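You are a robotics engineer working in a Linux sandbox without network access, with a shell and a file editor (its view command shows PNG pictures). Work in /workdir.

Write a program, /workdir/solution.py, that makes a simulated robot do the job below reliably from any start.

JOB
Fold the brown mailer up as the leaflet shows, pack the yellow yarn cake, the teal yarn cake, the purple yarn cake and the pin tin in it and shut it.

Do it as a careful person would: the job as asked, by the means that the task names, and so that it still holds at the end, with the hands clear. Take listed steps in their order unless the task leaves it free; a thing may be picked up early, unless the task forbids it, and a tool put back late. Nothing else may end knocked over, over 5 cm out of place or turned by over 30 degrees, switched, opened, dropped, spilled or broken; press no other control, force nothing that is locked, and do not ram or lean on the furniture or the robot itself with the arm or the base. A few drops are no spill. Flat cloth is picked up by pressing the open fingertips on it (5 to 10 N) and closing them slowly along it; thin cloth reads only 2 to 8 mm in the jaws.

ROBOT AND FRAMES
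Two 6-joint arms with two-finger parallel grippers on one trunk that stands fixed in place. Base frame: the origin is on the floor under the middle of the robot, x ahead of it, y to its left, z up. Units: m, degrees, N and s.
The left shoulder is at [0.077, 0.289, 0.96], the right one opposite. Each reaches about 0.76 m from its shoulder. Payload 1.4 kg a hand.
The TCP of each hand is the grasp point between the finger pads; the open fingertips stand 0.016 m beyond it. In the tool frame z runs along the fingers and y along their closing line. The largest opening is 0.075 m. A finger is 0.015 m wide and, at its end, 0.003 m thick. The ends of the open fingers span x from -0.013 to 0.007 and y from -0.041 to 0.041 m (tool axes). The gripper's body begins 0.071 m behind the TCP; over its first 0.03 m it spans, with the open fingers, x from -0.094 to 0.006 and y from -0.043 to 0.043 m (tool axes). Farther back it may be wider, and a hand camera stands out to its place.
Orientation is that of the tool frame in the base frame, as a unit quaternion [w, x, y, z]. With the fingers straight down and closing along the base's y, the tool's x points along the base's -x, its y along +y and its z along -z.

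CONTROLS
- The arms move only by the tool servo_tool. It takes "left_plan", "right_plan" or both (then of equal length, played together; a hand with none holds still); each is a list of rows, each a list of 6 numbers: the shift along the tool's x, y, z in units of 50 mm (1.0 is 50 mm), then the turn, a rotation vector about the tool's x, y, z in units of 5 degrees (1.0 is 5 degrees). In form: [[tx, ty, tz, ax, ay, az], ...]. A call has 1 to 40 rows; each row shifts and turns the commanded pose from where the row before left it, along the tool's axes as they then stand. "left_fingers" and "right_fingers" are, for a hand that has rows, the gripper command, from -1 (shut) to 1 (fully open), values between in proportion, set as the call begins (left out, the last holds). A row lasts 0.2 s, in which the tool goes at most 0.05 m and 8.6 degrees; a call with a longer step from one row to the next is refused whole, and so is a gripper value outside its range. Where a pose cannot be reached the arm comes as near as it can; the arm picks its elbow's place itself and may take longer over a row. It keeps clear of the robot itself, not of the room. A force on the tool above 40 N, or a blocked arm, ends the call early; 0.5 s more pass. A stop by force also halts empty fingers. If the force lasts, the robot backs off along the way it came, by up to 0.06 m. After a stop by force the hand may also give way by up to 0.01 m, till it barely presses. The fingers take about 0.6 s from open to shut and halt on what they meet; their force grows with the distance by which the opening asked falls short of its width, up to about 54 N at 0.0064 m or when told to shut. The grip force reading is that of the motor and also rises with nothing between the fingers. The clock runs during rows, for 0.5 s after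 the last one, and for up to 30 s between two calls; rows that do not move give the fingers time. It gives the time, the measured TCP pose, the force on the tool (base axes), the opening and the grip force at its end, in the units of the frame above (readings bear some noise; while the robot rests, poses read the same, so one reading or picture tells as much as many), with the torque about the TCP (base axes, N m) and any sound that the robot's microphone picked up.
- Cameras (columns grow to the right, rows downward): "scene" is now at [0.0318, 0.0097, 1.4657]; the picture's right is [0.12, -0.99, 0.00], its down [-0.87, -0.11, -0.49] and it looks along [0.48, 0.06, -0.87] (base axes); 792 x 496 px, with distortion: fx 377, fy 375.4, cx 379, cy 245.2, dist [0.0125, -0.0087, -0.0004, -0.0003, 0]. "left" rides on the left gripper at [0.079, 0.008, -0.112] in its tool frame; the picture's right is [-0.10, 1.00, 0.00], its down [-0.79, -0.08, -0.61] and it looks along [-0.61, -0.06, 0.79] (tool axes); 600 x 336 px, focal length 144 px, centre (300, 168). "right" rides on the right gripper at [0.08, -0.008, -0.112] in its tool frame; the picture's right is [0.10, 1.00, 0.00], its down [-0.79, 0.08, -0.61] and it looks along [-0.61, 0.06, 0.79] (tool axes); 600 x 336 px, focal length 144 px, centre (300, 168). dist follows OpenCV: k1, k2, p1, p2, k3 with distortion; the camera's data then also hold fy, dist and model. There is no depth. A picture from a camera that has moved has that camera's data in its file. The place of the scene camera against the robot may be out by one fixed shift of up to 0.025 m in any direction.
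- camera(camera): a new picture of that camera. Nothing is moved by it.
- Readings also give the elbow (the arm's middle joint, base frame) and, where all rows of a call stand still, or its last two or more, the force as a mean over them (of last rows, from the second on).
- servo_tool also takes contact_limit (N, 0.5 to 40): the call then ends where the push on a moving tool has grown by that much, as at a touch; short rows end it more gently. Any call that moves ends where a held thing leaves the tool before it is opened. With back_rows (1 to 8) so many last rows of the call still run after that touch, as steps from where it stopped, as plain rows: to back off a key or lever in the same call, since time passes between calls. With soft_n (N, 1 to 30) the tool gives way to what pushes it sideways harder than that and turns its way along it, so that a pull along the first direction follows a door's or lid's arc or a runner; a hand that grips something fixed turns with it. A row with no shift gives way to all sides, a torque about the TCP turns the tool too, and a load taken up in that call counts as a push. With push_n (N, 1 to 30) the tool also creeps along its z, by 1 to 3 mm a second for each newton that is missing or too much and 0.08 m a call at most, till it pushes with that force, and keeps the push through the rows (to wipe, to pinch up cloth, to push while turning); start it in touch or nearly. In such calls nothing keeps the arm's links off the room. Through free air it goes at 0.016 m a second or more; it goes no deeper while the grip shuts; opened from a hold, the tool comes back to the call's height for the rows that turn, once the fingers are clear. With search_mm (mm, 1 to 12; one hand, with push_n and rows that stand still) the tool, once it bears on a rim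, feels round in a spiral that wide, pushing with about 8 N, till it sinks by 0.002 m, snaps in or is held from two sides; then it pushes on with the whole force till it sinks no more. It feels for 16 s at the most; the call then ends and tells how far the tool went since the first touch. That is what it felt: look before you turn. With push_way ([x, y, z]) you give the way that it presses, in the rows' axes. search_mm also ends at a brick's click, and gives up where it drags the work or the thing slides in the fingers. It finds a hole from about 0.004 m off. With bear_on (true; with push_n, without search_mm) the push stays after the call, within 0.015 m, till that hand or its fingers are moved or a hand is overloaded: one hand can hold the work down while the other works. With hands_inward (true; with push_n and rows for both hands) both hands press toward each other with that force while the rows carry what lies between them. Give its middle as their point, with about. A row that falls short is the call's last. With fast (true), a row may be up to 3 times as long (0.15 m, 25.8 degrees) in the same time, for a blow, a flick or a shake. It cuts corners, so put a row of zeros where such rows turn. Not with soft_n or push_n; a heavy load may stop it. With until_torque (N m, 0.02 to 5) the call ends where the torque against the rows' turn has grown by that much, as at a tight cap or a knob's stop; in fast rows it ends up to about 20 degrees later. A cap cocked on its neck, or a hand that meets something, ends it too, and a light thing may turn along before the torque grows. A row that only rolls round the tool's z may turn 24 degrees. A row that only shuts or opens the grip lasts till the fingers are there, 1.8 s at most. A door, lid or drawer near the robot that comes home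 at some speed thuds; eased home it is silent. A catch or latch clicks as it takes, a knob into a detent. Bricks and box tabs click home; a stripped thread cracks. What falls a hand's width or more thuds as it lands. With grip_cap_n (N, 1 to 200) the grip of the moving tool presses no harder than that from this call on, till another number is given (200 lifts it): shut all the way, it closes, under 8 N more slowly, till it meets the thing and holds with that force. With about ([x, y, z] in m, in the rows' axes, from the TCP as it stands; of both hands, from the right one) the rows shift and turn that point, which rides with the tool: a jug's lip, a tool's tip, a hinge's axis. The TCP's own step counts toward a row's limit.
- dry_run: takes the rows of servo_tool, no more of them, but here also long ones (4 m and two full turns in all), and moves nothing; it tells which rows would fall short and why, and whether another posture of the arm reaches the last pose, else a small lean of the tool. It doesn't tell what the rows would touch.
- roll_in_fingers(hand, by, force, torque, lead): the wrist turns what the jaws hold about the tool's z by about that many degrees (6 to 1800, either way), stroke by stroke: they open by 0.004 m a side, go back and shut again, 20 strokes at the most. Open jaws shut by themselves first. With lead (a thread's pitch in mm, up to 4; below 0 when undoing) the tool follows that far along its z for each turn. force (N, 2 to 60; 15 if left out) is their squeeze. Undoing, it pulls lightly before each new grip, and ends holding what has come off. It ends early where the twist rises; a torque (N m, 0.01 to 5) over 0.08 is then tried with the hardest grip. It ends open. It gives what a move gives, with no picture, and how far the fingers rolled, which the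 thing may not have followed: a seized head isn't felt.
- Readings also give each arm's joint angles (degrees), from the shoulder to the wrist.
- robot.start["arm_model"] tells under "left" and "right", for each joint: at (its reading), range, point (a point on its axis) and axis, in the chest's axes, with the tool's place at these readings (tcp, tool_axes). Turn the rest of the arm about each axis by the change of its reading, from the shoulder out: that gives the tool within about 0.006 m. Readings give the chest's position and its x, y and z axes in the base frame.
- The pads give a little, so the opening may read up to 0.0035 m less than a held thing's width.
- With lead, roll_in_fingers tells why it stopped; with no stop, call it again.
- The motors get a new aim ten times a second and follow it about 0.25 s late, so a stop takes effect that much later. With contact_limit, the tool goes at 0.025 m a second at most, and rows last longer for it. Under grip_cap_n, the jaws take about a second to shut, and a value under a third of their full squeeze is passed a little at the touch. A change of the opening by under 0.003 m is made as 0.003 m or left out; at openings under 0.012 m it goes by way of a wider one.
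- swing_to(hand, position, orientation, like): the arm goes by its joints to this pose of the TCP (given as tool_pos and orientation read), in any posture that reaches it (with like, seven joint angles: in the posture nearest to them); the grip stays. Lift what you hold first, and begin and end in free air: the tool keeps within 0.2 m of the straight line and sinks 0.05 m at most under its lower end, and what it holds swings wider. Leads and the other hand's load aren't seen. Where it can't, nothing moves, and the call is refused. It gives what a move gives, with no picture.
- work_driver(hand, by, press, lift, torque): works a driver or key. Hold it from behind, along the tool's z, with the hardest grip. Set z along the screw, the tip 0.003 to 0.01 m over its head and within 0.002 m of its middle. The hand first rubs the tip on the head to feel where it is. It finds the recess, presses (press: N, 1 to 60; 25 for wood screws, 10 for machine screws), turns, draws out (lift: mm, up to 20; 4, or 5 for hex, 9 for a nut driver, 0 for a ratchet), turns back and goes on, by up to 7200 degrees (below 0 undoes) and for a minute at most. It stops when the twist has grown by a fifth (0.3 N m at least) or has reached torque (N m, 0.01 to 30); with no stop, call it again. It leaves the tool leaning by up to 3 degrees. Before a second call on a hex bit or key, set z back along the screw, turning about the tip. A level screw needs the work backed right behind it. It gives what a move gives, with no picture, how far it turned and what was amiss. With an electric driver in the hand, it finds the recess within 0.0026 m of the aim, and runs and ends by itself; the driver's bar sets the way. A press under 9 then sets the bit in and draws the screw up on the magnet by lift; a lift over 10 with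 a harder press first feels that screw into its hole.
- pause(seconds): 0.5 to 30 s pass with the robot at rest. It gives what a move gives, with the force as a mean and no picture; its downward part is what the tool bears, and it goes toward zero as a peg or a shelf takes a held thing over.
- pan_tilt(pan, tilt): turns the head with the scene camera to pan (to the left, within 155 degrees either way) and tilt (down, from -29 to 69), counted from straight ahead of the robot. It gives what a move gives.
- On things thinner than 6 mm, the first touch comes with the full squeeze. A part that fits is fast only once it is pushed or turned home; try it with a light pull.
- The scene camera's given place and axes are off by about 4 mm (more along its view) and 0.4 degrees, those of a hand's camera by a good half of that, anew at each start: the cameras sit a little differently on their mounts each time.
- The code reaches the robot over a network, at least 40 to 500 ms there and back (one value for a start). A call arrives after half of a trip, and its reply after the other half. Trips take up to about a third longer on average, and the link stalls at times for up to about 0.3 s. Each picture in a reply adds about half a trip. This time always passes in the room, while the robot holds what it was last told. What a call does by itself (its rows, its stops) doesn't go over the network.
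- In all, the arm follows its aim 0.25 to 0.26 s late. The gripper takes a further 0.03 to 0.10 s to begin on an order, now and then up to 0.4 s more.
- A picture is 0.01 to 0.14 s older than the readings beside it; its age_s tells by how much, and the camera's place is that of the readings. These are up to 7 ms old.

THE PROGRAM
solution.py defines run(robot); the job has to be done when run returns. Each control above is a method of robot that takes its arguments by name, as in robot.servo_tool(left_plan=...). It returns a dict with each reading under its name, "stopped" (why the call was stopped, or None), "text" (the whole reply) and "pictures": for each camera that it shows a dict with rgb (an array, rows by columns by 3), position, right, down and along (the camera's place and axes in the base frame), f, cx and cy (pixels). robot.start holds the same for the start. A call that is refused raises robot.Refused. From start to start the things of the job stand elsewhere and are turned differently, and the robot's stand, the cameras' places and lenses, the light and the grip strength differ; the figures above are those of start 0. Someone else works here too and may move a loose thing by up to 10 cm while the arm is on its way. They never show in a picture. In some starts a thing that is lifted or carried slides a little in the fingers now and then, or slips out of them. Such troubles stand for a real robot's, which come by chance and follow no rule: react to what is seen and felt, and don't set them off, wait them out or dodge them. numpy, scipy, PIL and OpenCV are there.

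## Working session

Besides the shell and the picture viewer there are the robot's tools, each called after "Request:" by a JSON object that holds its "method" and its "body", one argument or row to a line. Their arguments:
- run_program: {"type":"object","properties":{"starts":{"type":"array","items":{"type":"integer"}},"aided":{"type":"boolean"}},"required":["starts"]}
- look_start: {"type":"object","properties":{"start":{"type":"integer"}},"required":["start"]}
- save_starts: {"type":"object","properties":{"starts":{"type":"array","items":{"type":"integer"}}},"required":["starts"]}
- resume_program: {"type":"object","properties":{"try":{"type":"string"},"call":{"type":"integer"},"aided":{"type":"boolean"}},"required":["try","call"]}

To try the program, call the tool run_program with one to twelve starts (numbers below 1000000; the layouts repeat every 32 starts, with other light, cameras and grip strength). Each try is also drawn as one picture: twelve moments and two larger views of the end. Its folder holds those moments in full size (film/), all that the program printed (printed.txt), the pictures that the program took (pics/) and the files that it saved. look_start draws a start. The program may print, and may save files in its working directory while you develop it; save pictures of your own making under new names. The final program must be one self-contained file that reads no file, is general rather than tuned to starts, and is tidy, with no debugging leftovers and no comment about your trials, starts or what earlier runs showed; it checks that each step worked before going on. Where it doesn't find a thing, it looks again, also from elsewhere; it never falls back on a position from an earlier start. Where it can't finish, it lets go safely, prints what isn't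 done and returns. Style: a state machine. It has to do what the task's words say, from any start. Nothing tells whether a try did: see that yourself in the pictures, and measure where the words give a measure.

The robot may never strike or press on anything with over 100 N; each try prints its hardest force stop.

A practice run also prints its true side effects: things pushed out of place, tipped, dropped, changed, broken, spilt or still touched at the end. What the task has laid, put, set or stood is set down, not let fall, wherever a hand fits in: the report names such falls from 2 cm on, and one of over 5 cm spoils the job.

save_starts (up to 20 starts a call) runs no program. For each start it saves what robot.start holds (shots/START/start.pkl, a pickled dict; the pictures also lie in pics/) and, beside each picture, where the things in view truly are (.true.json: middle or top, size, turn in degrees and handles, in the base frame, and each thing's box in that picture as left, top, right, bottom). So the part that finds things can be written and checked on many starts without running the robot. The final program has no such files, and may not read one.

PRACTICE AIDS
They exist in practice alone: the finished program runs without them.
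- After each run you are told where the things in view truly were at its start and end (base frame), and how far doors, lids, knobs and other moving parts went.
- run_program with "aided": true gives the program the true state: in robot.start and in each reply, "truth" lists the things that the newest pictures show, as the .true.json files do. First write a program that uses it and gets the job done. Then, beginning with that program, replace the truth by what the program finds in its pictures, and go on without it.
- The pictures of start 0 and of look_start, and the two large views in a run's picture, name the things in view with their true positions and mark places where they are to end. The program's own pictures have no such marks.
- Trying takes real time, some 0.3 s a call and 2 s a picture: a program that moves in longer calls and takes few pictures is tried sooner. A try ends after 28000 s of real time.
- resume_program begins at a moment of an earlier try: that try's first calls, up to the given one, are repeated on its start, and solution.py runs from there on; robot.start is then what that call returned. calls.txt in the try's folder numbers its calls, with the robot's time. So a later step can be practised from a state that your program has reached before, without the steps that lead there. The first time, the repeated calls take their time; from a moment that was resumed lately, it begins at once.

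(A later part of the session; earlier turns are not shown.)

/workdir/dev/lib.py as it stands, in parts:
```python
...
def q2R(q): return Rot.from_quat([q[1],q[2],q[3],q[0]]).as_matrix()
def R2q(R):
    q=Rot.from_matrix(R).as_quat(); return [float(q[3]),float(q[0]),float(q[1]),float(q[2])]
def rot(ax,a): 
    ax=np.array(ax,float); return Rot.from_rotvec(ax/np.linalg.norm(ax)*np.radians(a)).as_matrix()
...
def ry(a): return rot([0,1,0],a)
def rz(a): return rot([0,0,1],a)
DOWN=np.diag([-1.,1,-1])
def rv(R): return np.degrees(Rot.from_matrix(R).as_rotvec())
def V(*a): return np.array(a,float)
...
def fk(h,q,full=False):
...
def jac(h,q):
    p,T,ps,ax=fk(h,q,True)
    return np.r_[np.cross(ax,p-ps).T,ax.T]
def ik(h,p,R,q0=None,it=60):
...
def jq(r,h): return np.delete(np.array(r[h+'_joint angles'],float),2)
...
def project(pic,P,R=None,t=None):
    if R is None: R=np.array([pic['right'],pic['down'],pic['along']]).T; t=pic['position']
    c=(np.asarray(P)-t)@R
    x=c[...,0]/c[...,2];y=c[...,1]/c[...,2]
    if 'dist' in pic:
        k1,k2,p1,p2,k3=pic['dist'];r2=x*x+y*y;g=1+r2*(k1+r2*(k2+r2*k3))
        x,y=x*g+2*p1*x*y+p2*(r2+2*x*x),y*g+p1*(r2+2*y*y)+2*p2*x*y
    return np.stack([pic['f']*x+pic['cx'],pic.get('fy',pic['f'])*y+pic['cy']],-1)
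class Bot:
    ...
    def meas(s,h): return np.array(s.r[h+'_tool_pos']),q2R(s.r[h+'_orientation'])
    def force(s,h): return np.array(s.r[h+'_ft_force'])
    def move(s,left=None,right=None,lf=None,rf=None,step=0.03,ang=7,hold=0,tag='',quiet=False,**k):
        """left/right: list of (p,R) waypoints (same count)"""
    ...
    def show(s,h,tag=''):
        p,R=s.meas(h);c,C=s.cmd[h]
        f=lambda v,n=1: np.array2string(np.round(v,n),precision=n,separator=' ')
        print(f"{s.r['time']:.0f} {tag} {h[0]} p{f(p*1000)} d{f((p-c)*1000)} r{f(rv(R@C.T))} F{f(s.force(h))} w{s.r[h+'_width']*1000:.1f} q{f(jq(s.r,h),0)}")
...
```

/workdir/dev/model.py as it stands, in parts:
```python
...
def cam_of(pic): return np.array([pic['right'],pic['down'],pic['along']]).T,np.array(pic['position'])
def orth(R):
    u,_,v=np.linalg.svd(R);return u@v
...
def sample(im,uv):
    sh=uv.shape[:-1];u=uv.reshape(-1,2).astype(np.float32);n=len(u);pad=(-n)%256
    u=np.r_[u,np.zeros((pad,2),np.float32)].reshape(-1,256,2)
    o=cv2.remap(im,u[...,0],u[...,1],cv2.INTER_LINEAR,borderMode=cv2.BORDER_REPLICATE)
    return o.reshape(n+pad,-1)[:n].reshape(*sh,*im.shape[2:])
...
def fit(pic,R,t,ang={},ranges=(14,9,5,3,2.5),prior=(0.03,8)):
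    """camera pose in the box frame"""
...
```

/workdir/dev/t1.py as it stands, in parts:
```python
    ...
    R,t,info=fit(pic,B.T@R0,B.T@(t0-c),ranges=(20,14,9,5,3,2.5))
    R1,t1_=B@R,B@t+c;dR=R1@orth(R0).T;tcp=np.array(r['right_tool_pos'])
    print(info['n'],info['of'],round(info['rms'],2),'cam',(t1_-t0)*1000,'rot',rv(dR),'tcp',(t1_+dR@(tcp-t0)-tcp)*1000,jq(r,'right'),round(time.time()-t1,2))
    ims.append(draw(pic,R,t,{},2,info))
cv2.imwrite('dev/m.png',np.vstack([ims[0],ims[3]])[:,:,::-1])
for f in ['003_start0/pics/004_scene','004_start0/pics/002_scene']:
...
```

Request:
{"method": "run_program", "body": {
  "starts": [16,29,23],
  "aided": true
}}

```text
start 16: the program ran to its end; ended at 299 s after 160 calls; force stops 0; side effects: none; picture: runs/005_start16/film.png
truly, at the start (base frame, m): brown mailer middle [0.334, -0.005, 0.721], turned -87.0 degrees; yellow yarn cake middle [0.262, -0.245, 0.734], turned 76.0 degrees; brown mailer inside top [0.338, -0.005, 0.723], turned -87.0 degrees; teal yarn cake middle [0.271, -0.344, 0.734], turned -15.0 degrees; purple yarn cake middle [0.434, 0.19, 0.734], turned -130.0 degrees; pin tin middle [0.357, 0.263, 0.73], turned 136.0 degrees; brown mailer left front ear middle [0.248, 0.108, 0.721], turned to -0.0 degrees (shut 90.0, open 0.0); brown mailer right front ear middle [0.262, -0.128, 0.721], turned to -0.0 degrees (shut 90.0, open 0.0); brown mailer right wall top middle [0.343, -0.16, 0.721], turned to 0.0 degrees (shut 90.0, open 0.0); brown mailer right outer wall middle [0.342, -0.13, 0.721], turned to -0.0 degrees (shut 90.0, open 0.0); brown mailer right inner wall middle [0.345, -0.189, 0.721], turned to 0.0 degrees (shut 90.0, open 0.0); brown mailer left outer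 wall middle [0.326, 0.119, 0.721], turned to -0.0 degrees (shut 90.0, open 0.0); brown mailer left wall top middle [0.325, 0.149, 0.721], turned to 0.0 degrees (shut 90.0, open 0.0); brown mailer front wall middle [0.254, -0.01, 0.721], turned to 0.0 degrees (shut 90.0, open 0.0); brown mailer left inner wall middle [0.323, 0.178, 0.721], turned to 0.0 degrees (shut 90.0, open 0.0); brown mailer right back ear middle [0.42, -0.119, 0.721], turned to 0.0 degrees (shut 90.0, open 0.0)
truly, at the end (base frame, m): brown mailer middle [0.334, -0.005, 0.721], turned -87.0 degrees; yellow yarn cake middle [0.262, -0.245, 0.734], turned 76.0 degrees; brown mailer inside top [0.338, -0.005, 0.723], turned -87.0 degrees; teal yarn cake middle [0.271, -0.344, 0.734], turned -15.0 degrees; purple yarn cake middle [0.477, 0.248, 0.734], turned -128.0 degrees; pin tin middle [0.357, 0.263, 0.73], turned 136.0 degrees; brown mailer left inner wall middle [0.323, 0.178, 0.721], turned to 0.0 degrees (shut 90.0, open 0.0); brown mailer left wall top middle [0.325, 0.149, 0.721], turned to 0.0 degrees (shut 90.0, open 0.0); brown mailer right inner wall middle [0.345, -0.189, 0.721], turned to 0.0 degrees (shut 90.0, open 0.0); leaflet middle [0.607, 0.383, 0.853], turned -83.0 degrees; brown mailer right wall top middle [0.343, -0.16, 0.721], turned to 0.0 degrees (shut 90.0, open 0.0); brown mailer left outer wall middle [0.326, 0.119, 0.721], turned to -0.0 degrees (shut 90.0, open 0.0); brown mailer left front ear middle [0.248, 0.108, 0.721], turned to -0.0 degrees (shut 90.0, open 0.0); brown mailer right front ear middle [0.262, -0.128, 0.721], turned to -0.0 degrees (shut 90.0, open 0.0); brown mailer right outer wall middle [0.342, -0.13, 0.721], turned to -0.0 degrees (shut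 90.0, open 0.0); brown mailer left back ear middle [0.406, 0.118, 0.721], turned to 0.0 degrees (shut 90.0, open 0.0)
truly, parts that move: brown mailer left front ear turns from 90 (shut) to 0 (open) degrees: -0 at the start, -0 to -0 on the way, -0 at the end; brown mailer right front ear turns from 90 (shut) to 0 (open) degrees: -0 at the start, -0 to -0 on the way, -0 at the end; brown mailer right wall top turns from 90 (shut) to 0 (open) degrees: 0 at the start, 0 to 0 on the way, 0 at the end; brown mailer right outer wall turns from 90 (shut) to 0 (open) degrees: -0 at the start, -0 to -0 on the way, -0 at the end; brown mailer right inner wall turns from 90 (shut) to 0 (open) degrees: 0 at the start, 0 to 0 on the way, 0 at the end; brown mailer left outer wall turns from 90 (shut) to 0 (open) degrees: -0 at the start, -0 to -0 on the way, -0 at the end; brown mailer left wall top turns from 90 (shut) to 0 (open) degrees: 0 at the start, 0 to 0 on the way, 0 at the end; brown mailer front wall turns from 90 (shut) to 0 (open) degrees: 0 at the start, 0 to 0 on the way, 0 at the end
left 12 e: [0.1, -0.7, -0.3]
right_wrist_torque: [-0.01, -0.03, 0.01]
right_width: 0.0
right_finger_force: 39.4
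right_joint angles: [-18.2, -3.8, 0.0, 108.2, 75.3, 89.3, -18.9]
right_elbow: [0.062, -0.3009, 1.223]
left joints allow a turn about the tool's z of: [180.0, -60.0]
chest position: [0.0003, -0.0, 0.9599]
chest axes: [[1.0, 0.0, 0.0], [0.0, 1.0, 0.0], [0.0, 0.0, 1.0]]
head pan, tilt: [-9.2, 59.5]
left 25 ft_force: [-0.6, 0.1, 0.4]
right_wrist_torque: [0.03, -0.02, 0.04]
right_width: 0.0
right_finger_force: 38.6
right_joint angles: [-18.2, -3.7, 0.0, 107.9, 75.4, 89.4, -18.7]
right_elbow: [0.063, -0.301, 1.223]
left joints allow a turn about the tool's z of: [0.0, 0.0]
chest position: [0.0003, -0.0, 0.9599]
chest axes: [[1.0, 0.0, 0.0], [0.0, 1.0, 0.0], [0.0, 0.0, 1.0]]
head pan, tilt: [-9.2, 59.5]

start 29: the program ran to its end; ended at 246 s after 160 calls; force stops 0; side effects: none; picture: runs/005_start29/film.png
truly, at the start (base frame, m): brown mailer middle [0.406, -0.074, 0.721], turned -82.0 degrees; yellow yarn cake middle [0.314, -0.342, 0.734], turned -12.0 degrees; brown mailer inside top [0.41, -0.073, 0.723], turned -82.0 degrees; teal yarn cake middle [0.434, -0.341, 0.734], turned 153.0 degrees; purple yarn cake middle [0.368, 0.289, 0.734], turned 154.0 degrees; pin tin middle [0.495, 0.182, 0.73], turned 124.0 degrees; brown mailer left inner wall middle [0.381, 0.109, 0.721], turned to 0.0 degrees (shut 90.0, open 0.0); brown mailer left wall top middle [0.385, 0.08, 0.721], turned to 0.0 degrees (shut 90.0, open 0.0); brown mailer left front ear middle [0.312, 0.033, 0.721], turned to -0.0 degrees (shut 90.0, open 0.0); brown mailer left outer wall middle [0.389, 0.05, 0.721], turned to -0.0 degrees (shut 90.0, open 0.0); brown mailer left back ear middle [0.469, 0.054, 0.721], turned to 0.0 degrees (shut 90.0, open 0.0); brown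 mailer front wall middle [0.327, -0.085, 0.721], turned to 0.0 degrees (shut 90.0, open 0.0); brown mailer left lid wing middle [0.551, 0.053, 0.721], turned to 0.0 degrees (shut 90.0, open 0.0); brown mailer back wall middle [0.486, -0.063, 0.721], turned to -0.0 degrees (shut 90.0, open 0.0); brown mailer lid middle [0.564, -0.052, 0.721], turned to -0.0 degrees (shut 90.0, open 0.0); brown mailer right front ear middle [0.344, -0.202, 0.721], turned to -0.0 degrees (shut 90.0, open 0.0)
truly, at the end (base frame, m): brown mailer middle [0.406, -0.074, 0.721], turned -82.0 degrees; yellow yarn cake middle [0.314, -0.342, 0.734], turned -12.0 degrees; brown mailer inside top [0.41, -0.073, 0.723], turned -82.0 degrees; teal yarn cake middle [0.434, -0.341, 0.734], turned 153.0 degrees; purple yarn cake middle [0.368, 0.289, 0.734], turned 154.0 degrees; pin tin middle [0.495, 0.182, 0.73], turned 124.0 degrees; brown mailer right front ear middle [0.344, -0.202, 0.721], turned to -0.0 degrees (shut 90.0, open 0.0); door lever middle [0.089, 0.622, 1.021], turned to -0.0 degrees (shut 0.0, open 40.0); brown mailer right inner wall middle [0.431, -0.256, 0.721], turned to 0.0 degrees (shut 90.0, open 0.0); brown mailer right wall top middle [0.427, -0.227, 0.721], turned to 0.0 degrees (shut 90.0, open 0.0); brown mailer right outer wall middle [0.423, -0.198, 0.721], turned to -0.0 degrees (shut 90.0, open 0.0); brown mailer left inner wall middle [0.381, 0.109, 0.721], turned to 0.0 degrees (shut 90.0, open 0.0); brown mailer front wall middle [0.327, -0.085, 0.721], turned to 0.0 degrees (shut 90.0, open 0.0); brown mailer left wall top middle [0.385, 0.08, 0.721], turned to 0.0 degrees (shut 90.0, open 0.0); brown mailer right back ear middle [0.501, -0.18, 0.721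], turned to 0.0 degrees (shut 90.0, open 0.0); brown mailer left front ear middle [0.312, 0.033, 0.721], turned to -0.0 degrees (shut 90.0, open 0.0)
truly, parts that move: brown mailer left inner wall turns from 90 (shut) to 0 (open) degrees: 0 at the start, 0 to 0 on the way, 0 at the end; brown mailer left wall top turns from 90 (shut) to 0 (open) degrees: 0 at the start, 0 to 0 on the way, 0 at the end; brown mailer left front ear turns from 90 (shut) to 0 (open) degrees: -0 at the start, -0 to -0 on the way, -0 at the end; brown mailer left outer wall turns from 90 (shut) to 0 (open) degrees: -0 at the start, -0 to -0 on the way, -0 at the end; brown mailer left back ear turns from 90 (shut) to 0 (open) degrees: 0 at the start, 0 to 0 on the way, 0 at the end; brown mailer front wall turns from 90 (shut) to 0 (open) degrees: 0 at the start, 0 to 0 on the way, 0 at the end; brown mailer left lid wing turns from 90 (shut) to 0 (open) degrees: 0 at the start, 0 to 0 on the way, 0 at the end; brown mailer back wall turns from 90 (shut) to 0 (open) degrees: -0 at the start, -0 to -0 on the way, -0 at the end

start 23: the program ran to its end; ended at 244 s after 160 calls; force stops 0; side effects: none; picture: runs/005_start23/film.png
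truly, at the start (base frame, m): brown mailer middle [0.349, -0.102, 0.721], turned -96.0 degrees; yellow yarn cake middle [0.294, -0.39, 0.734], turned -67.0 degrees; brown mailer inside top [0.353, -0.102, 0.723], turned -96.0 degrees; teal yarn cake middle [0.543, -0.334, 0.734], turned 26.0 degrees; purple yarn cake middle [0.408, 0.158, 0.734], turned 121.0 degrees; pin tin middle [0.305, 0.233, 0.73], turned 121.0 degrees; brown mailer left front ear middle [0.282, 0.024, 0.721], turned to -0.0 degrees (shut 90.0, open 0.0); brown mailer right outer wall middle [0.336, -0.226, 0.721], turned to -0.0 degrees (shut 90.0, open 0.0); brown mailer right wall top middle [0.333, -0.256, 0.721], turned to 0.0 degrees (shut 90.0, open 0.0); brown mailer right inner wall middle [0.33, -0.285, 0.721], turned to 0.0 degrees (shut 90.0, open 0.0); brown mailer right front ear middle [0.258, -0.212, 0.721], turned to -0.0 degrees (shut 90.0, open 0.0); brown mailer left outer wall middle [0.361, 0.022, 0.721], turned to -0.0 degrees (shut 90.0, open 0.0); brown mailer right back ear middle [0.415, -0.228, 0.721], turned to 0.0 degrees (shut 90.0, open 0.0); brown mailer left wall top middle [0.364, 0.052, 0.721], turned to 0.0 degrees (shut 90.0, open 0.0); brown mailer left inner wall middle [0.367, 0.081, 0.721], turned to 0.0 degrees (shut 90.0, open 0.0); brown mailer front wall middle [0.269, -0.094, 0.721], turned to 0.0 degrees (shut 90.0, open 0.0)
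truly, at the end (base frame, m): brown mailer middle [0.349, -0.102, 0.721], turned -96.0 degrees; yellow yarn cake middle [0.294, -0.39, 0.734], turned -67.0 degrees; brown mailer inside top [0.353, -0.102, 0.723], turned -96.0 degrees; teal yarn cake middle [0.543, -0.334, 0.734], turned 26.0 degrees; purple yarn cake middle [0.408, 0.158, 0.734], turned 121.0 degrees; pin tin middle [0.305, 0.233, 0.73], turned 121.0 degrees; brown mailer right inner wall middle [0.33, -0.285, 0.721], turned to 0.0 degrees (shut 90.0, open 0.0); brown mailer right wall top middle [0.333, -0.256, 0.721], turned to 0.0 degrees (shut 90.0, open 0.0); brown mailer right front ear middle [0.258, -0.212, 0.721], turned to -0.0 degrees (shut 90.0, open 0.0); brown mailer right outer wall middle [0.336, -0.226, 0.721], turned to -0.0 degrees (shut 90.0, open 0.0); brown mailer right back ear middle [0.415, -0.228, 0.721], turned to 0.0 degrees (shut 90.0, open 0.0); brown mailer right lid wing middle [0.497, -0.224, 0.721], turned to 0.0 degrees (shut 90.0, open 0.0); brown mailer left inner wall middle [0.367, 0.081, 0.721], turned to 0.0 degrees (shut 90.0, open 0.0); brown mailer front wall middle [0.269, -0.094, 0.721], turned to 0.0 degrees (shut 90.0, open 0.0); brown mailer left wall top middle [0.364, 0.052, 0.721], turned to 0.0 degrees (shut 90.0, open 0.0); brown mailer back wall middle [0.429, -0.11, 0.721], turned to -0.0 degrees (shut 90.0, open 0.0)
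truly, parts that move: brown mailer left front ear turns from 90 (shut) to 0 (open) degrees: -0 at the start, -0 to -0 on the way, -0 at the end; brown mailer right outer wall turns from 90 (shut) to 0 (open) degrees: -0 at the start, -0 to -0 on the way, -0 at the end; brown mailer right wall top turns from 90 (shut) to 0 (open) degrees: 0 at the start, 0 to 0 on the way, 0 at the end; brown mailer right inner wall turns from 90 (shut) to 0 (open) degrees: 0 at the start, 0 to 0 on the way, 0 at the end; brown mailer right front ear turns from 90 (shut) to 0 (open) degrees: -0 at the start, -0 to -0 on the way, -0 at the end; brown mailer left outer wall turns from 90 (shut) to 0 (open) degrees: -0 at the start, -0 to -0 on the way, -0 at the end; brown mailer right back ear turns from 90 (shut) to 0 (open) degrees: 0 at the start, 0 to 0 on the way, 0 at the end; brown mailer left wall top turns from 90 (shut) to 0 (open) degrees: 0 at the start, 0 to 0 on the way, 0 at the end
left 9 orce: [0.5, -0.4, 0.4]
right_wrist_torque: [0.04, -0.06, -0.02]
right_width: 0.0
right_finger_force: 39.5
right_joint angles: [-18.2, -2.8, 0.0, 107.8, 74.9, 89.4, -17.7]
right_elbow: [0.0671, -0.3019, 1.224]
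left joints allow a turn about the tool's z of: [180.0, -60.0]
chest position: [0.0001, 0.0, 0.96]
chest axes: [[1.0, 0.0, 0.0], [0.0, 1.0, 0.0], [0.0, 0.0, 1.0]]
head pan, tilt: [-7.0, 64.4]
```

```bash
cd /workdir; cat > dev/t2.py <<'E'
import sys,time,glob; sys.path.insert(0,'/workdir/dev')
from model import *
np.set_printoptions(precision=2,suppress=True,linewidth=220)
allr=[]
for f in sorted(glob.glob('dev/cal_*.pkl')):
    m,sc,rec=pickle.load(open(f,'rb'))
    B=rz(m['yaw']+90);c=V(*m['centre'][:2],.72)
    for d in rec:
        pic=d['pic'];R0,t0=cam_of(pic)
        try: R,t,info=fit(pic,B.T@R0,B.T@(t0-c),ranges=(20,14,9,5,3,2.5))
        except Exception as e: print('fail');continue
        d.update(Rc=R,tc=t,H=info['H'],n=info['n'],of=info['of'],rms=info['rms'],B=B,c=c,f=f,R0=orth(R0),t0=t0,W=info['W'],tg=info['tg'],nn=info['nn']);d['pic']={k:v for k,v in pic.items() if k!='rgb'}
        allr.append(d)
pickle.dump(allr,open('dev/calfit.pkl','wb'))
X=[];Y=[]
for d in allr:
    h=d['h'];q=jq(d['r'],h);qc,e=ik(h,*d['cmd'],q);q1=jq(d['r1'],h)
    tau=jac(h,q).T@np.r_[d['r'][h+'_ft_force'],d['r'][h+'_wrist_torque']]
    X.append(tau);Y.append(qc-q)
    if d['f']==allr[-1]['f'] and h=='right': print(np.sign(qc-d['q0']),qc-q1,qc-q,tau)
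X=np.array(X);Y=np.array(Y)
for j in range(6):
    k=np.median(Y[:,j]/X[:,j]);print(j,k,np.median(np.abs(Y[:,j]-k*X[:,j])),np.median(np.abs(Y[:,j])))
E
python3 dev/t2.py
```

```text
[ 1.  1. -1. -1.  1. -1.] [-0.01  1.04 -1.32  1.31  1.42 -1.85] [-0.01  1.04 -1.02  0.81  1.12 -0.65] [-0.6   0.31  1.32  1.11  0.05  0.23]
[ 1.  1. -1.  1. -1.  1.] [ 0.09  0.97 -0.39  0.63 -1.56  1.38] [ 0.09  0.87 -0.29  0.33 -0.76  0.68] [-0.02  1.01  2.13  1.68  0.03  0.22]
[ 1. -1.  1. -1.  1.  1.] [ 0.15 -2.11  0.85 -1.9   2.25  1.56] [ 0.05 -2.01  0.85 -0.4   1.05  0.56] [ 0.56 -0.13 -1.3  -1.06 -0.3  -0.14]
[-1. -1. -1.  1.  1.  1.] [-0.28 -1.75 -1.22  1.09  1.15  2.49] [-0.08 -1.65 -1.12  0.59  1.15  0.89] [ 0.12  0.6   0.24 -0.17 -0.14  0.01]
[-1. -1.  1. -1. -1. -1.] [-0.26 -0.24  0.55  0.67 -2.39 -2.92] [-0.16 -0.24  0.55  0.67 -0.79 -0.62] [-0.05 -0.37 -0.86 -0.48  0.06  0.  ]
[ 1.  1. -1.  1.  1.  1.] [0.42 0.62 0.59 1.79 1.78 1.01] [ 0.42  0.52  0.69 -0.41  1.18  0.91] [ 0.08  1.33  2.15  1.76 -0.18  0.22]
[ 1. -1.  1. -1.  1.  1.] [ 0.1  -1.85  0.44 -0.33  0.92  1.45] [ 0.   -1.75  0.34  0.27  0.92  0.75] [ 0.14 -0.59 -1.63 -1.2  -0.02 -0.13]
[ 1.  1. -1. -1. -1.  1.] [ 0.19  0.66 -0.36 -1.15 -0.52  0.93] [ 0.09  0.56 -0.06 -0.95 -0.52  0.43] [-0.19  0.62  1.54  1.17  0.15 -0.  ]
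[-1.  1. -1.  1.  1.  1.] [-0.25  0.12  0.1   0.25  0.92  2.22] [-0.25  0.12  0.1   0.25  0.92  0.62] [ 0.07  0.69  0.69  0.27 -0.02 -0.09]
[-1. -1.  1. -1. -1. -1.] [-0.43 -2.14  1.44  0.51 -1.24 -2.29] [-0.43 -2.04  1.34  0.21 -0.74 -0.49] [-0.08 -0.45 -1.8  -1.45  0.06 -0.17]
[ 1. -1. -1. -1.  1.  1.] [ 0.33  1.52 -1.21  0.98  1.66  1.44] [ 0.13  1.42 -1.11  0.68  0.86  0.34] [-0.4   0.62  1.81  1.33  0.06 -0.16]
[ 1.  1. -1.  1.  1. -1.] [ 0.2   1.74 -1.03  0.7   1.35 -1.74] [ 0.2   1.54 -0.93  0.5   1.05 -0.64] [-0.86  0.68  1.76  1.31  0.05  0.19]
[-1.  1. -1.  1.  1.  1.] [-0.07  1.81 -1.73  1.4   1.11  1.58] [ 0.03  1.71 -1.63  1.    1.01  0.78] [-0.55  0.84  2.09  1.82 -0.08 -0.01]
[ 1. -1.  1. -1.  1.  1.] [ 0.09 -1.72  0.92 -0.91  1.53  1.33] [ 0.09 -1.72  0.82 -0.71  1.33  0.43] [ 0.21 -0.2  -1.39 -1.06 -0.11  0.11]
[-1.  1. -1.  1. -1. -1.] [-0.07  1.91 -2.2   2.01 -0.86 -2.42] [-0.07  1.81 -1.9   1.11 -0.56 -0.52] [-0.93  0.98  2.05  1.46  0.19  0.34]
[-1. -1.  1.  1.  1.  1.] [-0.23 -1.65  0.81  0.24  0.19  2.  ] [-0.13 -1.55  0.61  0.24  0.19  0.7 ] [ 0.75 -0.35 -1.66 -1.29 -0.25  0.07]
[ 1.  1. -1. -1. -1.  1.] [ 0.24  1.98 -1.49 -1.86 -1.24  0.92] [ 0.14  1.98 -1.29 -1.36 -0.84  0.62] [ 0.43  0.15  1.34  1.1  -0.13 -0.03]
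[-1.  1. -1.  1.  1. -1.] [-0.18  1.69 -1.14  0.58  1.26 -0.89] [-0.28  1.49 -0.64 -0.02  0.86 -0.69] [ 0.17  0.58  1.7   1.25 -0.11  0.01]
[ 1.  1. -1.  1. -1. -1.] [ 0.43  1.82 -1.98  1.58 -1.74 -1.43] [ 0.43  1.72 -1.88  0.78 -0.84 -0.43] [ 0.92  0.76  1.98  1.52 -0.24  0.18]
[-1. -1.  1.  1.  1.  1.] [-0.29 -1.21 -0.83  1.09  1.26  1.74] [-0.29 -1.21 -0.73  0.49  0.86  0.64] [ 0.09  1.22  1.14  0.45  0.05 -0.08]
[ 1. -1.  1. -1.  1.  1.] [ 0.13 -2.14  1.06 -1.51  2.55  0.56] [-0.07 -2.14  0.96 -0.81  1.15  0.56] [-0.1  -0.25 -1.55 -1.27 -0.03  0.18]
[-1. -1.  1. -1. -1. -1.] [-0.32 -1.32  0.78  1.77 -1.55 -2.87] [-0.32 -1.32  0.78  1.07 -0.95 -0.87] [-0.2   0.04 -0.93 -0.68  0.13 -0.08]
[ 1.  1. -1.  1.  1.  1.] [ 0.29  1.72 -1.62  1.6  -0.71  2.47] [ 0.19  1.62 -1.52  0.7  -0.71  0.47] [-0.11  0.85  2.01  1.44  0.09 -0.21]
[-1.  1. -1.  1. -1. -1.] [-0.26  1.44 -0.79  2.08 -1.11 -2.38] [-0.26  1.44 -0.69  0.28 -0.71 -0.68] [-0.04  1.06  2.28  2.11  0.1  -0.12]
[-1.  1. -1. -1.  1. -1.] [-0.21  0.92  0.   -1.59  0.16 -0.82] [-0.11  0.92  0.   -1.09  0.16 -0.32] [ 0.03  1.04  2.09  2.12 -0.01 -0.08]
[-1. -1.  1. -1. -1.  1.] [-0.33 -1.84  0.69 -1.12 -1.1   1.07] [-0.23 -1.84  0.59 -0.52 -0.8   0.37] [-0.2  -0.44 -1.7  -1.29  0.14  0.12]
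0 -0.3903897095242908 0.2747683479761112 0.3139840604869697
1 2.082794653703792 0.9504672804938787 1.4767161445134764
2 -0.5519829596140333 0.42704391262993474 0.8799498598933653
3 0.45731136608597267 0.5998376406216273 0.7676884526146317
4 -3.982984431386467 0.8403325091726452 0.9079050321594195
5 -2.8927561971054843 0.6818627422600186 0.7456834246676269
```

```bash
cd /workdir; cat > dev/t3.py <<'E'
import sys,time,glob; sys.path.insert(0,'/workdir/dev')
from model import *
np.set_printoptions(precision=2,suppress=True,linewidth=220)
allr=pickle.load(open('dev/calfit.pkl','rb'))
for f in sorted({d['f'] for d in allr}):
  for h in('left','right'):
    D=[d for d in allr if d['f']==f and d['h']==h]
    A=[];y=[];E=[]
    for d in D:
        q=jq(d['r'],h);qc,e=ik(h,*d['cmd'],q);Ji=np.linalg.inv(jac(h,q)).T
        A.append(np.c_[Ji*np.radians(qc-q),Ji]);y.append(np.r_[d['r'][h+'_ft_force'],d['r'][h+'_wrist_torque']]);E.append(qc-q)
    A=np.array(A);y=np.array(y);E=np.array(E)
    k=np.linalg.lstsq(A[:,:3].reshape(-1,12),y[:,:3].ravel(),rcond=None)[0]
    print(f,h,k,'res',(A@k-y).std(0),y.std(0))
    print('     ',np.percentile(E,10,axis=0),np.percentile(E,90,axis=0))
    # position/rotation errors of the camera
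    T=[]
    for d in D:
        R1,t1=d['B']@d['Rc'],d['B']@d['tc']+d['c'];dR=R1@d['R0'].T;tcp=np.array(d['r'][h+'_tool_pos'])
        T.append(np.r_[(t1+dR@(tcp-d['t0'])-tcp)*1000,rv(dR),d['rms'],d['n']])
    T=np.array(T);print('      tcp err',np.median(T,0),T.std(0))
E
python3 dev/t3.py
```

```text
dev/cal_0.334.pkl left [  0.53 -10.13   2.75  -7.41  -2.67   0.68  -0.37  -0.05   0.25   0.04   0.18   0.43] res [3.   2.2  1.13 0.37 0.58 0.23] [3.47 3.15 0.91 0.05 0.04 0.05]
      [-0.18 -4.39 -1.2  -5.56 -0.57 -2.85] [ 5.73  1.45 10.63  1.04  8.17  1.17]
      tcp err [  2.66   3.76  -0.83   0.01   1.14  -0.09   0.34 187.  ] [ 2.    2.48  1.82  0.4   0.33  0.36  0.06 29.2 ]
dev/cal_0.334.pkl right [-36.63 -17.54 -19.84   9.89   7.28  -7.01   0.82   0.23   0.04   0.15   0.02  -0.79] res [1.27 1.02 0.88 0.64 0.71 0.19] [3.54 2.98 1.   0.06 0.08 0.06]
      [-0.34 -1.77 -1.63 -0.84 -0.87 -0.86] [0.35 1.83 0.8  1.04 1.05 1.01]
      tcp err [ -4.79   4.24   1.7    2.13  -1.73   0.66   0.35 181.5 ] [ 1.57  2.26  2.84  0.44  0.69  0.33  0.05 30.48]
dev/cal_0.349.pkl left [-15.68 -30.23  -1.31  -6.89  25.4   -6.75   0.86  -0.39  -0.05  -0.18  -1.14  -0.46] res [1.88 1.82 1.19 0.68 0.74 0.29] [3.44 3.6  0.99 0.05 0.04 0.05]
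      [-0.31 -2.26 -1.13 -0.96  0.04 -2.05] [1.97 1.53 1.9  1.07 3.3  0.79]
      tcp err [  1.93  -0.8   -4.83  -1.57   0.6    1.98   0.34 181.  ] [ 3.85  2.58  2.75  0.45  0.64  0.63  0.05 29.67]
dev/cal_0.349.pkl right [-19.97 -32.63 -17.06  -4.47  22.44 -11.96   0.33   0.23   0.21   0.25  -0.05  -0.24] res [0.81 0.62 0.63 0.55 0.88 0.22] [3.72 2.09 1.24 0.04 0.06 0.04]
      [-0.47 -1.49 -1.26 -0.98 -0.92 -0.68] [0.49 1.54 0.8  1.11 1.02 1.02]
      tcp err [  0.94  -2.15  -2.79  -0.2   -0.13  -2.91   0.36 191.5 ] [ 1.53  1.88  0.9   0.65  0.76  0.24  0.04 27.14]
dev/cal_0.406.pkl left [ -5.31 -35.67  -2.33  -3.46 -16.14  -4.11  -0.87  -0.37  -0.21  -0.26   0.08   0.91] res [1.36 1.18 0.74 0.8  0.86 0.4 ] [4.1  3.38 0.89 0.05 0.05 0.05]
      [-0.33 -2.07 -1.1  -1.48 -1.09 -0.62] [0.26 1.49 1.22 0.77 0.92 1.09]
      tcp err [  2.79   9.79  -1.7    2.79   1.78  -0.85   0.34 194.  ] [ 2.18  2.73  4.09  0.68  0.41  0.25  0.05 28.11]
dev/cal_0.406.pkl right [ -6.23 -35.71  -7.42   2.37  -4.62   9.77  -0.92  -0.37  -0.17  -0.34   0.1    0.9 ] res [1.55 0.8  0.84 0.65 0.91 0.42] [4.57 2.68 0.97 0.05 0.04 0.05]
      [-0.29 -1.93 -1.57 -0.88 -0.82 -0.66] [0.19 1.72 0.83 0.91 1.15 0.77]
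      tcp err [  1.21  -1.13  -0.96   1.4    0.81  -0.19   0.34 186.5 ] [ 1.67  2.13  2.27  0.42  0.33  0.43  0.04 27.65]
```

```bash
cd /workdir; cat > dev/t4.py <<'E'
import sys,time,glob; sys.path.insert(0,'/workdir/dev')
from model import *
np.set_printoptions(precision=2,suppress=True,linewidth=220)
allr=pickle.load(open('dev/calfit.pkl','rb'))
def skew(v): return np.array([[0,-v[2],v[1]],[v[2],0,-v[0]],[-v[1],v[0],0]])
def grav(h,q):
    p,T,ps,ax=fk(h,q,True)
    M=[(1,(ps[1]+ps[2])/2,1.2),(2,(ps[2]+ps[3])/2,1.0),(3,ps[4],.45),(4,ps[5],.35),(5,p+T@V(-.04,0,-.09),.7)]
    return np.array([sum(ax[j]@np.cross(c-ps[j],V(0,0,-9.81*m)) for k,c,m in M if k>=j) for j in range(6)])
def design(d,terms):
    h=d['h'];q=jq(d['r'],h);J=jac(h,q);p,T=fk(h,q);qc,_=ik(h,*d['cmd'],q);g=grav(h,q)
    cols=[]
    rad=np.pi/180
    for t in terms:
        if t=='off': cols.append(J*rad)
        if t=='grav': cols.append((J*g*rad)[:,1:5])
        if t=='gain': cols.append(J*rad*(q-[30,45,90,45,90,0])/50)
        if t=='sgn': cols.append(J*rad*np.tanh((qc-q)/.3))
        if t=='gs': cols.append((J*rad*np.tanh(g/.2))[:,3:])
        if t=='cam':
            r=p-d['t0'];cols.append(np.block([[T*1e-3,-skew(r)@T*rad*.15],[np.zeros((3,3)),T*rad*.15]]))
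        if t=='box':
            r=p-d['c'];cols.append(np.array([[.3e-3,0,0,0,0,0],[0,.3e-3,0,0,0,0],np.r_[np.cross([0,0,1],r),0,0,1]*rad*.2]).T)
        if t=='base':
            r=p-V(.06,.3 if h=='left' else -.3,.9);cols.append(np.block([[np.eye(3)*1e-3,-skew(r)*rad*.3],[np.zeros((3,3)),np.eye(3)*rad*.3]]))
    return np.hstack(cols)
for terms in (['box','cam'],['off','box','cam'],['off','box','cam','base'],['off','grav','box','cam'],['off','gain','box','cam'],['off','sgn','box','cam'],['off','grav','sgn','box','cam'],['off','grav','sgn','gain','gs','box','cam','base']):
  print(terms)
  for f in sorted({d['f'] for d in allr}):
   for h in('left','right'):
    D=[d for d in allr if d['f']==f and d['h']==h and d['n']>130]
    Y=[];A=[]
    for d in D:
        R1,t1=d['B']@d['Rc'],d['B']@d['tc']+d['c'];dR=R1@d['R0'].T;tcp=np.array(d['r'][h+'_tool_pos'])
        Y.append(np.r_[(t1+dR@(tcp-d['t0'])-tcp),np.radians(rv(dR))]);A.append(design(d,terms))
    w=np.r_[[1e3]*3,[180/np.pi*4]*3];Y=np.array(Y)*w;A=np.array(A)*w[:,None];n=A.shape[2]
    def sol(i):
        a=A[i].reshape(-1,n);return np.linalg.solve(a.T@a+np.eye(n)/4,a.T@Y[i].ravel())
    k=sol(np.arange(len(D)));loo=np.array([Y[i]-A[i]@sol(np.arange(len(D))!=i) for i in range(len(D))])
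    print('   ',h[0],loo.std(0)/[1,1,1,4,4,4],k[:16] if len(terms) in(5,) or terms==['off','box','cam'] else '')
E
python3 dev/t4.py
```

```text
['box', 'cam']
    l [1.82 2.2  1.86 0.64 0.4  0.42] 
    r [1.45 1.74 3.03 0.84 0.93 0.43] 
    l [1.7  1.98 1.88 0.35 0.62 0.48] 
    r [1.28 2.07 0.76 0.19 0.25 0.21] 
    l [2.81 2.95 3.82 1.22 1.44 0.63] 
    r [1.21 2.32 2.02 0.66 0.71 0.31] 
['off', 'box', 'cam']
    l [1.45 1.5  1.29 0.22 0.25 0.23] [-1.    0.14  0.48  0.26 -1.1  -0.21  2.19 -1.01 -4.34 -2.47 -1.27 -1.46 -2.08 -0.93  0.41]
    r [1.1  1.51 1.47 0.18 0.18 0.18] [ 0.61 -0.58  1.52 -3.23 -0.7  -1.35 -7.94 -6.43 -6.62  2.62 -0.33 -4.92 -1.15 -2.49 -0.12]
    l [1.53 1.67 1.43 0.26 0.2  0.28] [-0.52 -0.02  1.18 -1.5  -1.33  1.93 -4.77  6.74 -0.25 -3.64 -1.75  1.26  0.88 -1.51  0.17]
    r [0.91 1.62 0.71 0.17 0.22 0.2 ] [-0.58  0.14  0.71 -0.55  0.03  2.76  4.91  2.87  1.54 -1.27 -0.06 -0.62  0.04 -0.18  0.42]
    l [1.8  1.96 1.22 0.2  0.26 0.23] [ -0.8    1.14  -1.13   3.59   0.87  -1.01  11.29 -11.13  -4.16  -0.65  -1.17  -1.8    0.09  -3.5    0.53]
    r [1.18 1.55 1.18 0.27 0.19 0.18] [-1.05 -0.14  0.84 -0.41 -1.77  0.02  2.79  0.92  3.44 -1.85  1.17 -1.18  0.62 -1.28 -0.34]
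['off', 'box', 'cam', 'base']
    l [1.45 1.24 0.74 0.22 0.23 0.23] 
    r [0.85 1.35 0.6  0.21 0.18 0.17] 
    l [1.26 1.3  0.78 0.24 0.21 0.21] 
    r [0.85 1.37 0.59 0.17 0.22 0.18] 
    l [1.34 1.31 0.83 0.16 0.27 0.2 ] 
    r [0.99 1.05 0.61 0.18 0.2  0.15] 
['off', 'grav', 'box', 'cam']
    l [1.16 1.34 1.33 0.23 0.24 0.23] 
    r [1.04 1.36 1.19 0.18 0.19 0.19] 
    l [1.27 1.56 1.34 0.25 0.2  0.28] 
    r [0.79 1.64 0.75 0.17 0.19 0.2 ] 
    l [1.56 1.8  1.12 0.2  0.21 0.22] 
    r [1.03 1.57 1.22 0.27 0.17 0.18] 
['off', 'gain', 'box', 'cam']
    l [1.31 1.08 1.25 0.24 0.23 0.26] 
    r [0.92 1.16 1.29 0.16 0.18 0.19] 
    l [1.23 1.23 1.37 0.24 0.19 0.28] 
    r [0.73 1.44 0.77 0.17 0.19 0.21] 
    l [1.11 0.96 1.01 0.21 0.18 0.27] 
    r [0.97 1.08 1.26 0.27 0.16 0.21] 
['off', 'sgn', 'box', 'cam']
    l [1.52 1.49 1.38 0.24 0.26 0.23] 
    r [1.11 0.94 1.46 0.15 0.19 0.14] 
    l [1.4  1.61 1.53 0.26 0.19 0.27] 
    r [0.89 0.76 0.67 0.13 0.18 0.14] 
    l [1.42 1.69 1.16 0.24 0.16 0.17] 
    r [1.14 0.98 1.2  0.25 0.17 0.18] 
['off', 'grav', 'sgn', 'box', 'cam']
    l [1.18 1.39 1.42 0.24 0.24 0.24] [-0.99 -0.38 -0.16  0.28 -1.03 -0.29  0.03  0.15  0.59  0.27 -0.05 -0.04 -0.1  -0.1  -0.07 -0.05]
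    r [0.96 0.86 1.2  0.15 0.19 0.15] [ 0.65 -2.45  2.03 -3.02 -0.57 -1.16  0.14 -0.07  0.5   0.64 -0.19 -0.08 -0.07 -0.07 -0.11 -0.06]
    l [1.12 1.47 1.35 0.23 0.2  0.27] [-0.45 -1.59  0.78 -1.56 -1.33  1.87  0.1   0.14  0.37  0.29 -0.16 -0.05 -0.03 -0.02 -0.08 -0.  ]
    r [0.52 0.72 0.71 0.12 0.16 0.14] [-0.51  0.29 -0.27 -0.16  0.1   2.81 -0.01  0.13  0.17 -0.27 -0.25 -0.06 -0.02 -0.11 -0.16 -0.1 ]
    l [1.15 1.33 1.11 0.19 0.18 0.17] [-0.79  2.   -1.55  3.82  0.8  -1.08 -0.03 -0.14  0.86 -0.45 -0.31 -0.02  0.06 -0.01 -0.09 -0.07]
    r [0.92 1.06 1.26 0.25 0.14 0.17] [-1.06 -0.56  1.03 -0.33 -1.72 -0.01  0.04 -0.08  0.5  -0.61 -0.25 -0.07 -0.08 -0.1  -0.18 -0.02]
['off', 'grav', 'sgn', 'gain', 'gs', 'box', 'cam', 'base']
    l [1.14 0.75 0.85 0.2  0.18 0.24] 
    r [0.41 0.53 0.48 0.13 0.11 0.08] 
    l [0.92 0.98 0.65 0.18 0.17 0.18] 
    r [0.43 0.43 0.48 0.1  0.15 0.1 ] 
    l [0.71 0.64 0.71 0.14 0.13 0.1 ] 
    r [0.53 0.66 0.42 0.1  0.13 0.15] 
```

```bash
cd /workdir; cat > solution.py <<'E'
import sys,time; sys.path.insert(0,'/workdir/dev')
from lib import *
def run(robot):
    b=Bot(robot);h='right'
    b.move(left=(V(.26,.36,.98),DOWN),right=(V(.35,-.1,.85),DOWN),lf=-1,rf=-1,quiet=True)
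    p,R=b.cmd[h]
    r=robot.swing_to(hand=h,position=[.35,-.1,.82],orientation=R2q(DOWN));b.r=r;b.cmd[h]=(V(.35,-.1,.82),DOWN);b.show(h,'swing')
    q0,_=ik(h,*b.cmd[h]);rec=[]
    seq=[0,1,2,3,4,5,5,5,4.5,4,3.5,3,2.5,2,1.5,1,.5,0,-1,-2,-2,-2,-1.5,-1,-.5,0,.5,1,1.5,2,2.5,3,-3,-3,3,3]
    for a in seq:
        b.move(right=fk(h,q0+a),quiet=True)
        q,_=ik(h,*b.meas(h),q0);rec.append(np.r_[a,q-q0,b.force(h),b.r['time']])
    np.set_printoptions(precision=2);print(np.array(rec))
    # side views of the gripper
    robot.pan_tilt(pan=0,tilt=45)
    out=[]
    for p,R,f in [(V(.33,0.03,1.17),rot([0,1,0],-45)@rz(90)@ry(-90)@rz(90)@DOWN@np.eye(3),-1)]:
        pass
    al=V(np.cos(np.pi/4),0,-np.sin(np.pi/4));z=V(0,1,0)
    for y,f in((al,-1),(-al,-1),(np.cross(z,al),-1),(np.cross(z,al),1),(-np.cross(z,al),-1)):
        R=np.array([np.cross(y,z),y,z]).T
        try: b.r=robot.swing_to(hand=h,position=[.33,.06,1.17],orientation=R2q(R))
        except robot.Refused as e: print(e);continue
        b.cmd[h]=(V(.33,.06,1.17),R);b.move(right=b.cmd[h],rf=f,hold=4)
        out.append((b.r,b.pic('scene')))
    pickle.dump(out,open('/workdir/dev/side.pkl','wb'))
E
```

```text
(no output)
```

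Request:
{"method": "run_program", "body": {
  "starts": [16]
}}

```text
start 16: the program ran to its end; ended at 64 s after 50 calls; force stops 0; side effects: none; picture: runs/006_start16/film.png
truly, at the start (base frame, m): brown mailer middle [0.334, -0.005, 0.721], turned -87.0 degrees; yellow yarn cake middle [0.262, -0.245, 0.734], turned 76.0 degrees; brown mailer inside top [0.338, -0.005, 0.723], turned -87.0 degrees; teal yarn cake middle [0.271, -0.344, 0.734], turned -15.0 degrees; purple yarn cake middle [0.434, 0.19, 0.734], turned -130.0 degrees; pin tin middle [0.357, 0.263, 0.73], turned 136.0 degrees; brown mailer left front ear middle [0.248, 0.108, 0.721], turned to -0.0 degrees (shut 90.0, open 0.0); brown mailer right front ear middle [0.262, -0.128, 0.721], turned to -0.0 degrees (shut 90.0, open 0.0); brown mailer right wall top middle [0.343, -0.16, 0.721], turned to 0.0 degrees (shut 90.0, open 0.0); brown mailer right outer wall middle [0.342, -0.13, 0.721], turned to -0.0 degrees (shut 90.0, open 0.0); brown mailer right inner wall middle [0.345, -0.189, 0.721], turned to 0.0 degrees (shut 90.0, open 0.0); brown mailer left outer wall middle [0.326, 0.119, 0.721], turned to -0.0 degrees (shut 90.0, open 0.0); brown mailer left wall top middle [0.325, 0.149, 0.721], turned to 0.0 degrees (shut 90.0, open 0.0); brown mailer front wall middle [0.254, -0.01, 0.721], turned to 0.0 degrees (shut 90.0, open 0.0); brown mailer left inner wall middle [0.323, 0.178, 0.721], turned to 0.0 degrees (shut 90.0, open 0.0); brown mailer right back ear middle [0.42, -0.119, 0.721], turned to 0.0 degrees (shut 90.0, open 0.0)
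truly, at the end (base frame, m): brown mailer middle [0.334, -0.005, 0.721], turned -87.0 degrees; yellow yarn cake middle [0.262, -0.245, 0.734], turned 76.0 degrees; brown mailer inside top [0.338, -0.005, 0.723], turned -87.0 degrees; teal yarn cake middle [0.271, -0.344, 0.734], turned -15.0 degrees; purple yarn cake middle [0.434, 0.19, 0.734], turned -130.0 degrees; pin tin middle [0.357, 0.263, 0.73], turned 136.0 degrees; brown mailer left inner wall middle [0.323, 0.178, 0.721], turned to 0.0 degrees (shut 90.0, open 0.0); brown mailer left wall top middle [0.325, 0.149, 0.721], turned to 0.0 degrees (shut 90.0, open 0.0); brown mailer left outer wall middle [0.326, 0.119, 0.721], turned to -0.0 degrees (shut 90.0, open 0.0); brown mailer left front ear middle [0.248, 0.108, 0.721], turned to -0.0 degrees (shut 90.0, open 0.0); brown mailer left back ear middle [0.406, 0.118, 0.721], turned to 0.0 degrees (shut 90.0, open 0.0); leaflet middle [0.607, 0.383, 0.853], turned -83.0 degrees; door lever middle [0.039, 0.672, 1.021], turned to -0.0 degrees (shut 0.0, open 40.0); brown mailer left lid wing middle [0.488, 0.11, 0.721], turned to 0.0 degrees (shut 90.0, open 0.0); brown mailer front wall middle [0.254, -0.01, 0.721], turned to 0.0 degrees (shut 90.0, open 0.0)
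truly, parts that move: brown mailer left front ear turns from 90 (shut) to 0 (open) degrees: -0 at the start, -0 to -0 on the way, -0 at the end; brown mailer right front ear turns from 90 (shut) to 0 (open) degrees: -0 at the start, -0 to -0 on the way, -0 at the end; brown mailer right wall top turns from 90 (shut) to 0 (open) degrees: 0 at the start, 0 to 0 on the way, 0 at the end; brown mailer right outer wall turns from 90 (shut) to 0 (open) degrees: -0 at the start, -0 to -0 on the way, -0 at the end; brown mailer right inner wall turns from 90 (shut) to 0 (open) degrees: 0 at the start, 0 to 0 on the way, 0 at the end; brown mailer left outer wall turns from 90 (shut) to 0 (open) degrees: -0 at the start, -0 to -0 on the way, -0 at the end; brown mailer left wall top turns from 90 (shut) to 0 (open) degrees: 0 at the start, 0 to 0 on the way, 0 at the end; brown mailer front wall turns from 90 (shut) to 0 (open) degrees: 0 at the start, 0 to 0 on the way, 0 at the end
 ]
 [ 5.    4.63  3.91  4.24  4.24  4.21  4.05  0.    0.1   2.5  12.3 ]
 [ 5.    4.61  3.99  4.17  4.32  4.14  4.03  0.6  -0.3   2.1  13.5 ]
 [ 4.5   4.52  3.96  4.19  4.33  4.15  4.06 -0.3   0.1  -0.3  14.7 ]
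 [ 4.    4.3   3.95  4.24  4.24  3.92  4.04 -1.9   0.2   0.1  15.9 ]
 [ 3.5   3.98  3.95  4.22  4.16  4.02  4.06 -0.2   0.5  -1.2  17.1 ]
 [ 3.    3.46  3.98  3.86  3.75  3.88  3.85 -1.5  -0.7  -1.2  18.3 ]
 [ 2.5   3.05  3.97  3.56  3.26  3.64  3.51 -0.4   0.7  -2.5  19.5 ]
 [ 2.    2.47  3.87  2.78  2.77  2.98  2.94 -0.3  -0.2  -1.9  20.6 ]
 [ 1.5   1.71  3.09  2.62  1.87  2.19  2.43 -0.3   1.1  -1.8  22.  ]
 [ 1.    1.49  2.69  2.26  1.44  1.9   1.94 -0.2   0.2  -2.3  23.2 ]
 [ 0.5   0.95  2.36  1.47  1.26  1.41  1.47  0.1   1.2  -1.5  24.4 ]
 [ 0.    0.45  1.9   0.84  0.78  0.93  0.71  0.    0.2  -2.1  25.6 ]
 [-1.   -0.68  0.73  0.   -0.13 -0.09  0.12 -0.4   0.6  -1.4  26.7 ]
 [-2.   -1.55 -0.33 -0.68 -1.45 -0.84 -0.85  0.6   1.1  -1.5  27.9 ]
 [-2.   -1.63 -0.33 -0.97 -1.43 -1.09 -1.15 -0.5  -0.4  -2.2  29.1 ]
 [-2.   -1.64 -0.54 -0.71 -1.74 -1.07 -1.04 -0.8   0.4  -2.2  30.3 ]
 [-1.5  -1.52 -0.55 -0.71 -1.72 -1.07 -1.04  0.2   0.   -0.3  31.5 ]
 [-1.   -1.33 -0.48 -0.81 -1.54 -1.02 -1.08  0.1  -0.9  -0.7  32.7 ]
 [-0.5  -1.03 -0.46 -0.8  -1.51 -0.92 -1.01  1.3  -0.5  -0.7  33.9 ]
 [ 0.   -0.43 -0.39 -0.83 -0.68 -0.75 -0.99  0.7  -0.6   0.7  35.1 ]
 [ 0.5   0.07 -0.37 -0.47 -0.21 -0.18 -0.39  0.9  -0.2   1.1  36.3 ]
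 [ 1.    0.55 -0.33  0.56  0.14  0.18  0.09  0.4  -1.3   1.7  37.6 ]
 [ 1.5   1.   -0.06  1.34  0.41  0.57  0.66  0.3  -0.4   1.2  38.9 ]
 [ 2.    1.46  0.82  1.32  1.23  1.26  1.27 -0.3  -1.5   1.1  40.  ]
 [ 2.5   1.98  1.17  1.82  1.72  1.61  1.47  0.6  -0.3   2.2  41.2 ]
 [ 3.    2.48  1.7   2.33  2.19  1.96  2.12  0.6  -0.6   1.1  42.4 ]
 [-3.   -2.79 -1.47 -2.15 -2.19 -1.54 -1.91  0.    0.8  -1.5  44.2 ]
 [-3.   -2.8  -1.45 -2.23 -2.17 -1.92 -2.25  0.    0.5  -1.1  45.4 ]
 [ 3.    2.49  1.95  2.54  2.26  1.77  1.68  0.2  -0.4   1.2  47.2 ]
 [ 3.    2.61  1.94  2.65  2.3   2.34  2.18  0.6  -0.5   0.3  48.4 ]]
it found no way there; nothing moved
54  r p[ 329.5   59.7 1178.4] d[-0.5 -0.3  8.4] r[ 0.5 -1.5 -0.7] F[-0.2  0.7  1.7] w0.0 q[ 33.   2. 106. -18.  34.  44.]
59  r p[ 332.4   60.8 1173.1] d[2.4 0.8 3.1] r[0.4 0.2 0.5] F[2.9 1.4 2.1] w0.0 q[ 39.  -8. 116. -19.  38. -44.]
63  r p[ 332.3   60.8 1172.7] d[2.3 0.8 2.7] r[0.3 0.2 0.4] F[ 2.8  1.3 -0.1] w74.9 q[ 39.  -8. 116. -19.  38. -44.]
it found no way there; nothing moved
```

```bash
cd /workdir; cat > dev/t5.py <<'E'
import sys; sys.path.insert(0,'/workdir/dev')
from model import *
out=pickle.load(open('dev/side.pkl','rb'));ims=[]
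for k,(r,pic) in enumerate(out):
    p=np.array(r['right_tool_pos']);T=q2R(r['right_orientation']);S=2.6
    A,Z=np.meshgrid(np.arange(-130,120,1/S),np.arange(-230,40,1/S))
    P=np.stack([A,0*A,Z],-1) if k==0 else np.stack([0*A-20,A,Z],-1)
    im=sample(pic['rgb'],project(pic,P/1000@T.T+p));im=(255*(im/255.)**.55).astype(np.uint8)
    for a in range(-120,120,20):
        x=int((a+130)*S);cv2.line(im,(x,0),(x,999),(0,0,255) if a==0 else (150,150,255),1);cv2.putText(im,str(a),(x,12),0,.4,(255,0,0))
    for z in range(-220,40,20):
        y=int((z+230)*S);cv2.line(im,(0,y),(999,y),(0,0,255) if z==0 else (150,150,255),1);cv2.putText(im,str(z),(0,y),0,.4,(255,0,0))
    ims.append(im)
cv2.imwrite('dev/m.png',np.hstack(ims)[:,:,::-1])
E
python3 dev/t5.py
```

```text
(no output)
```

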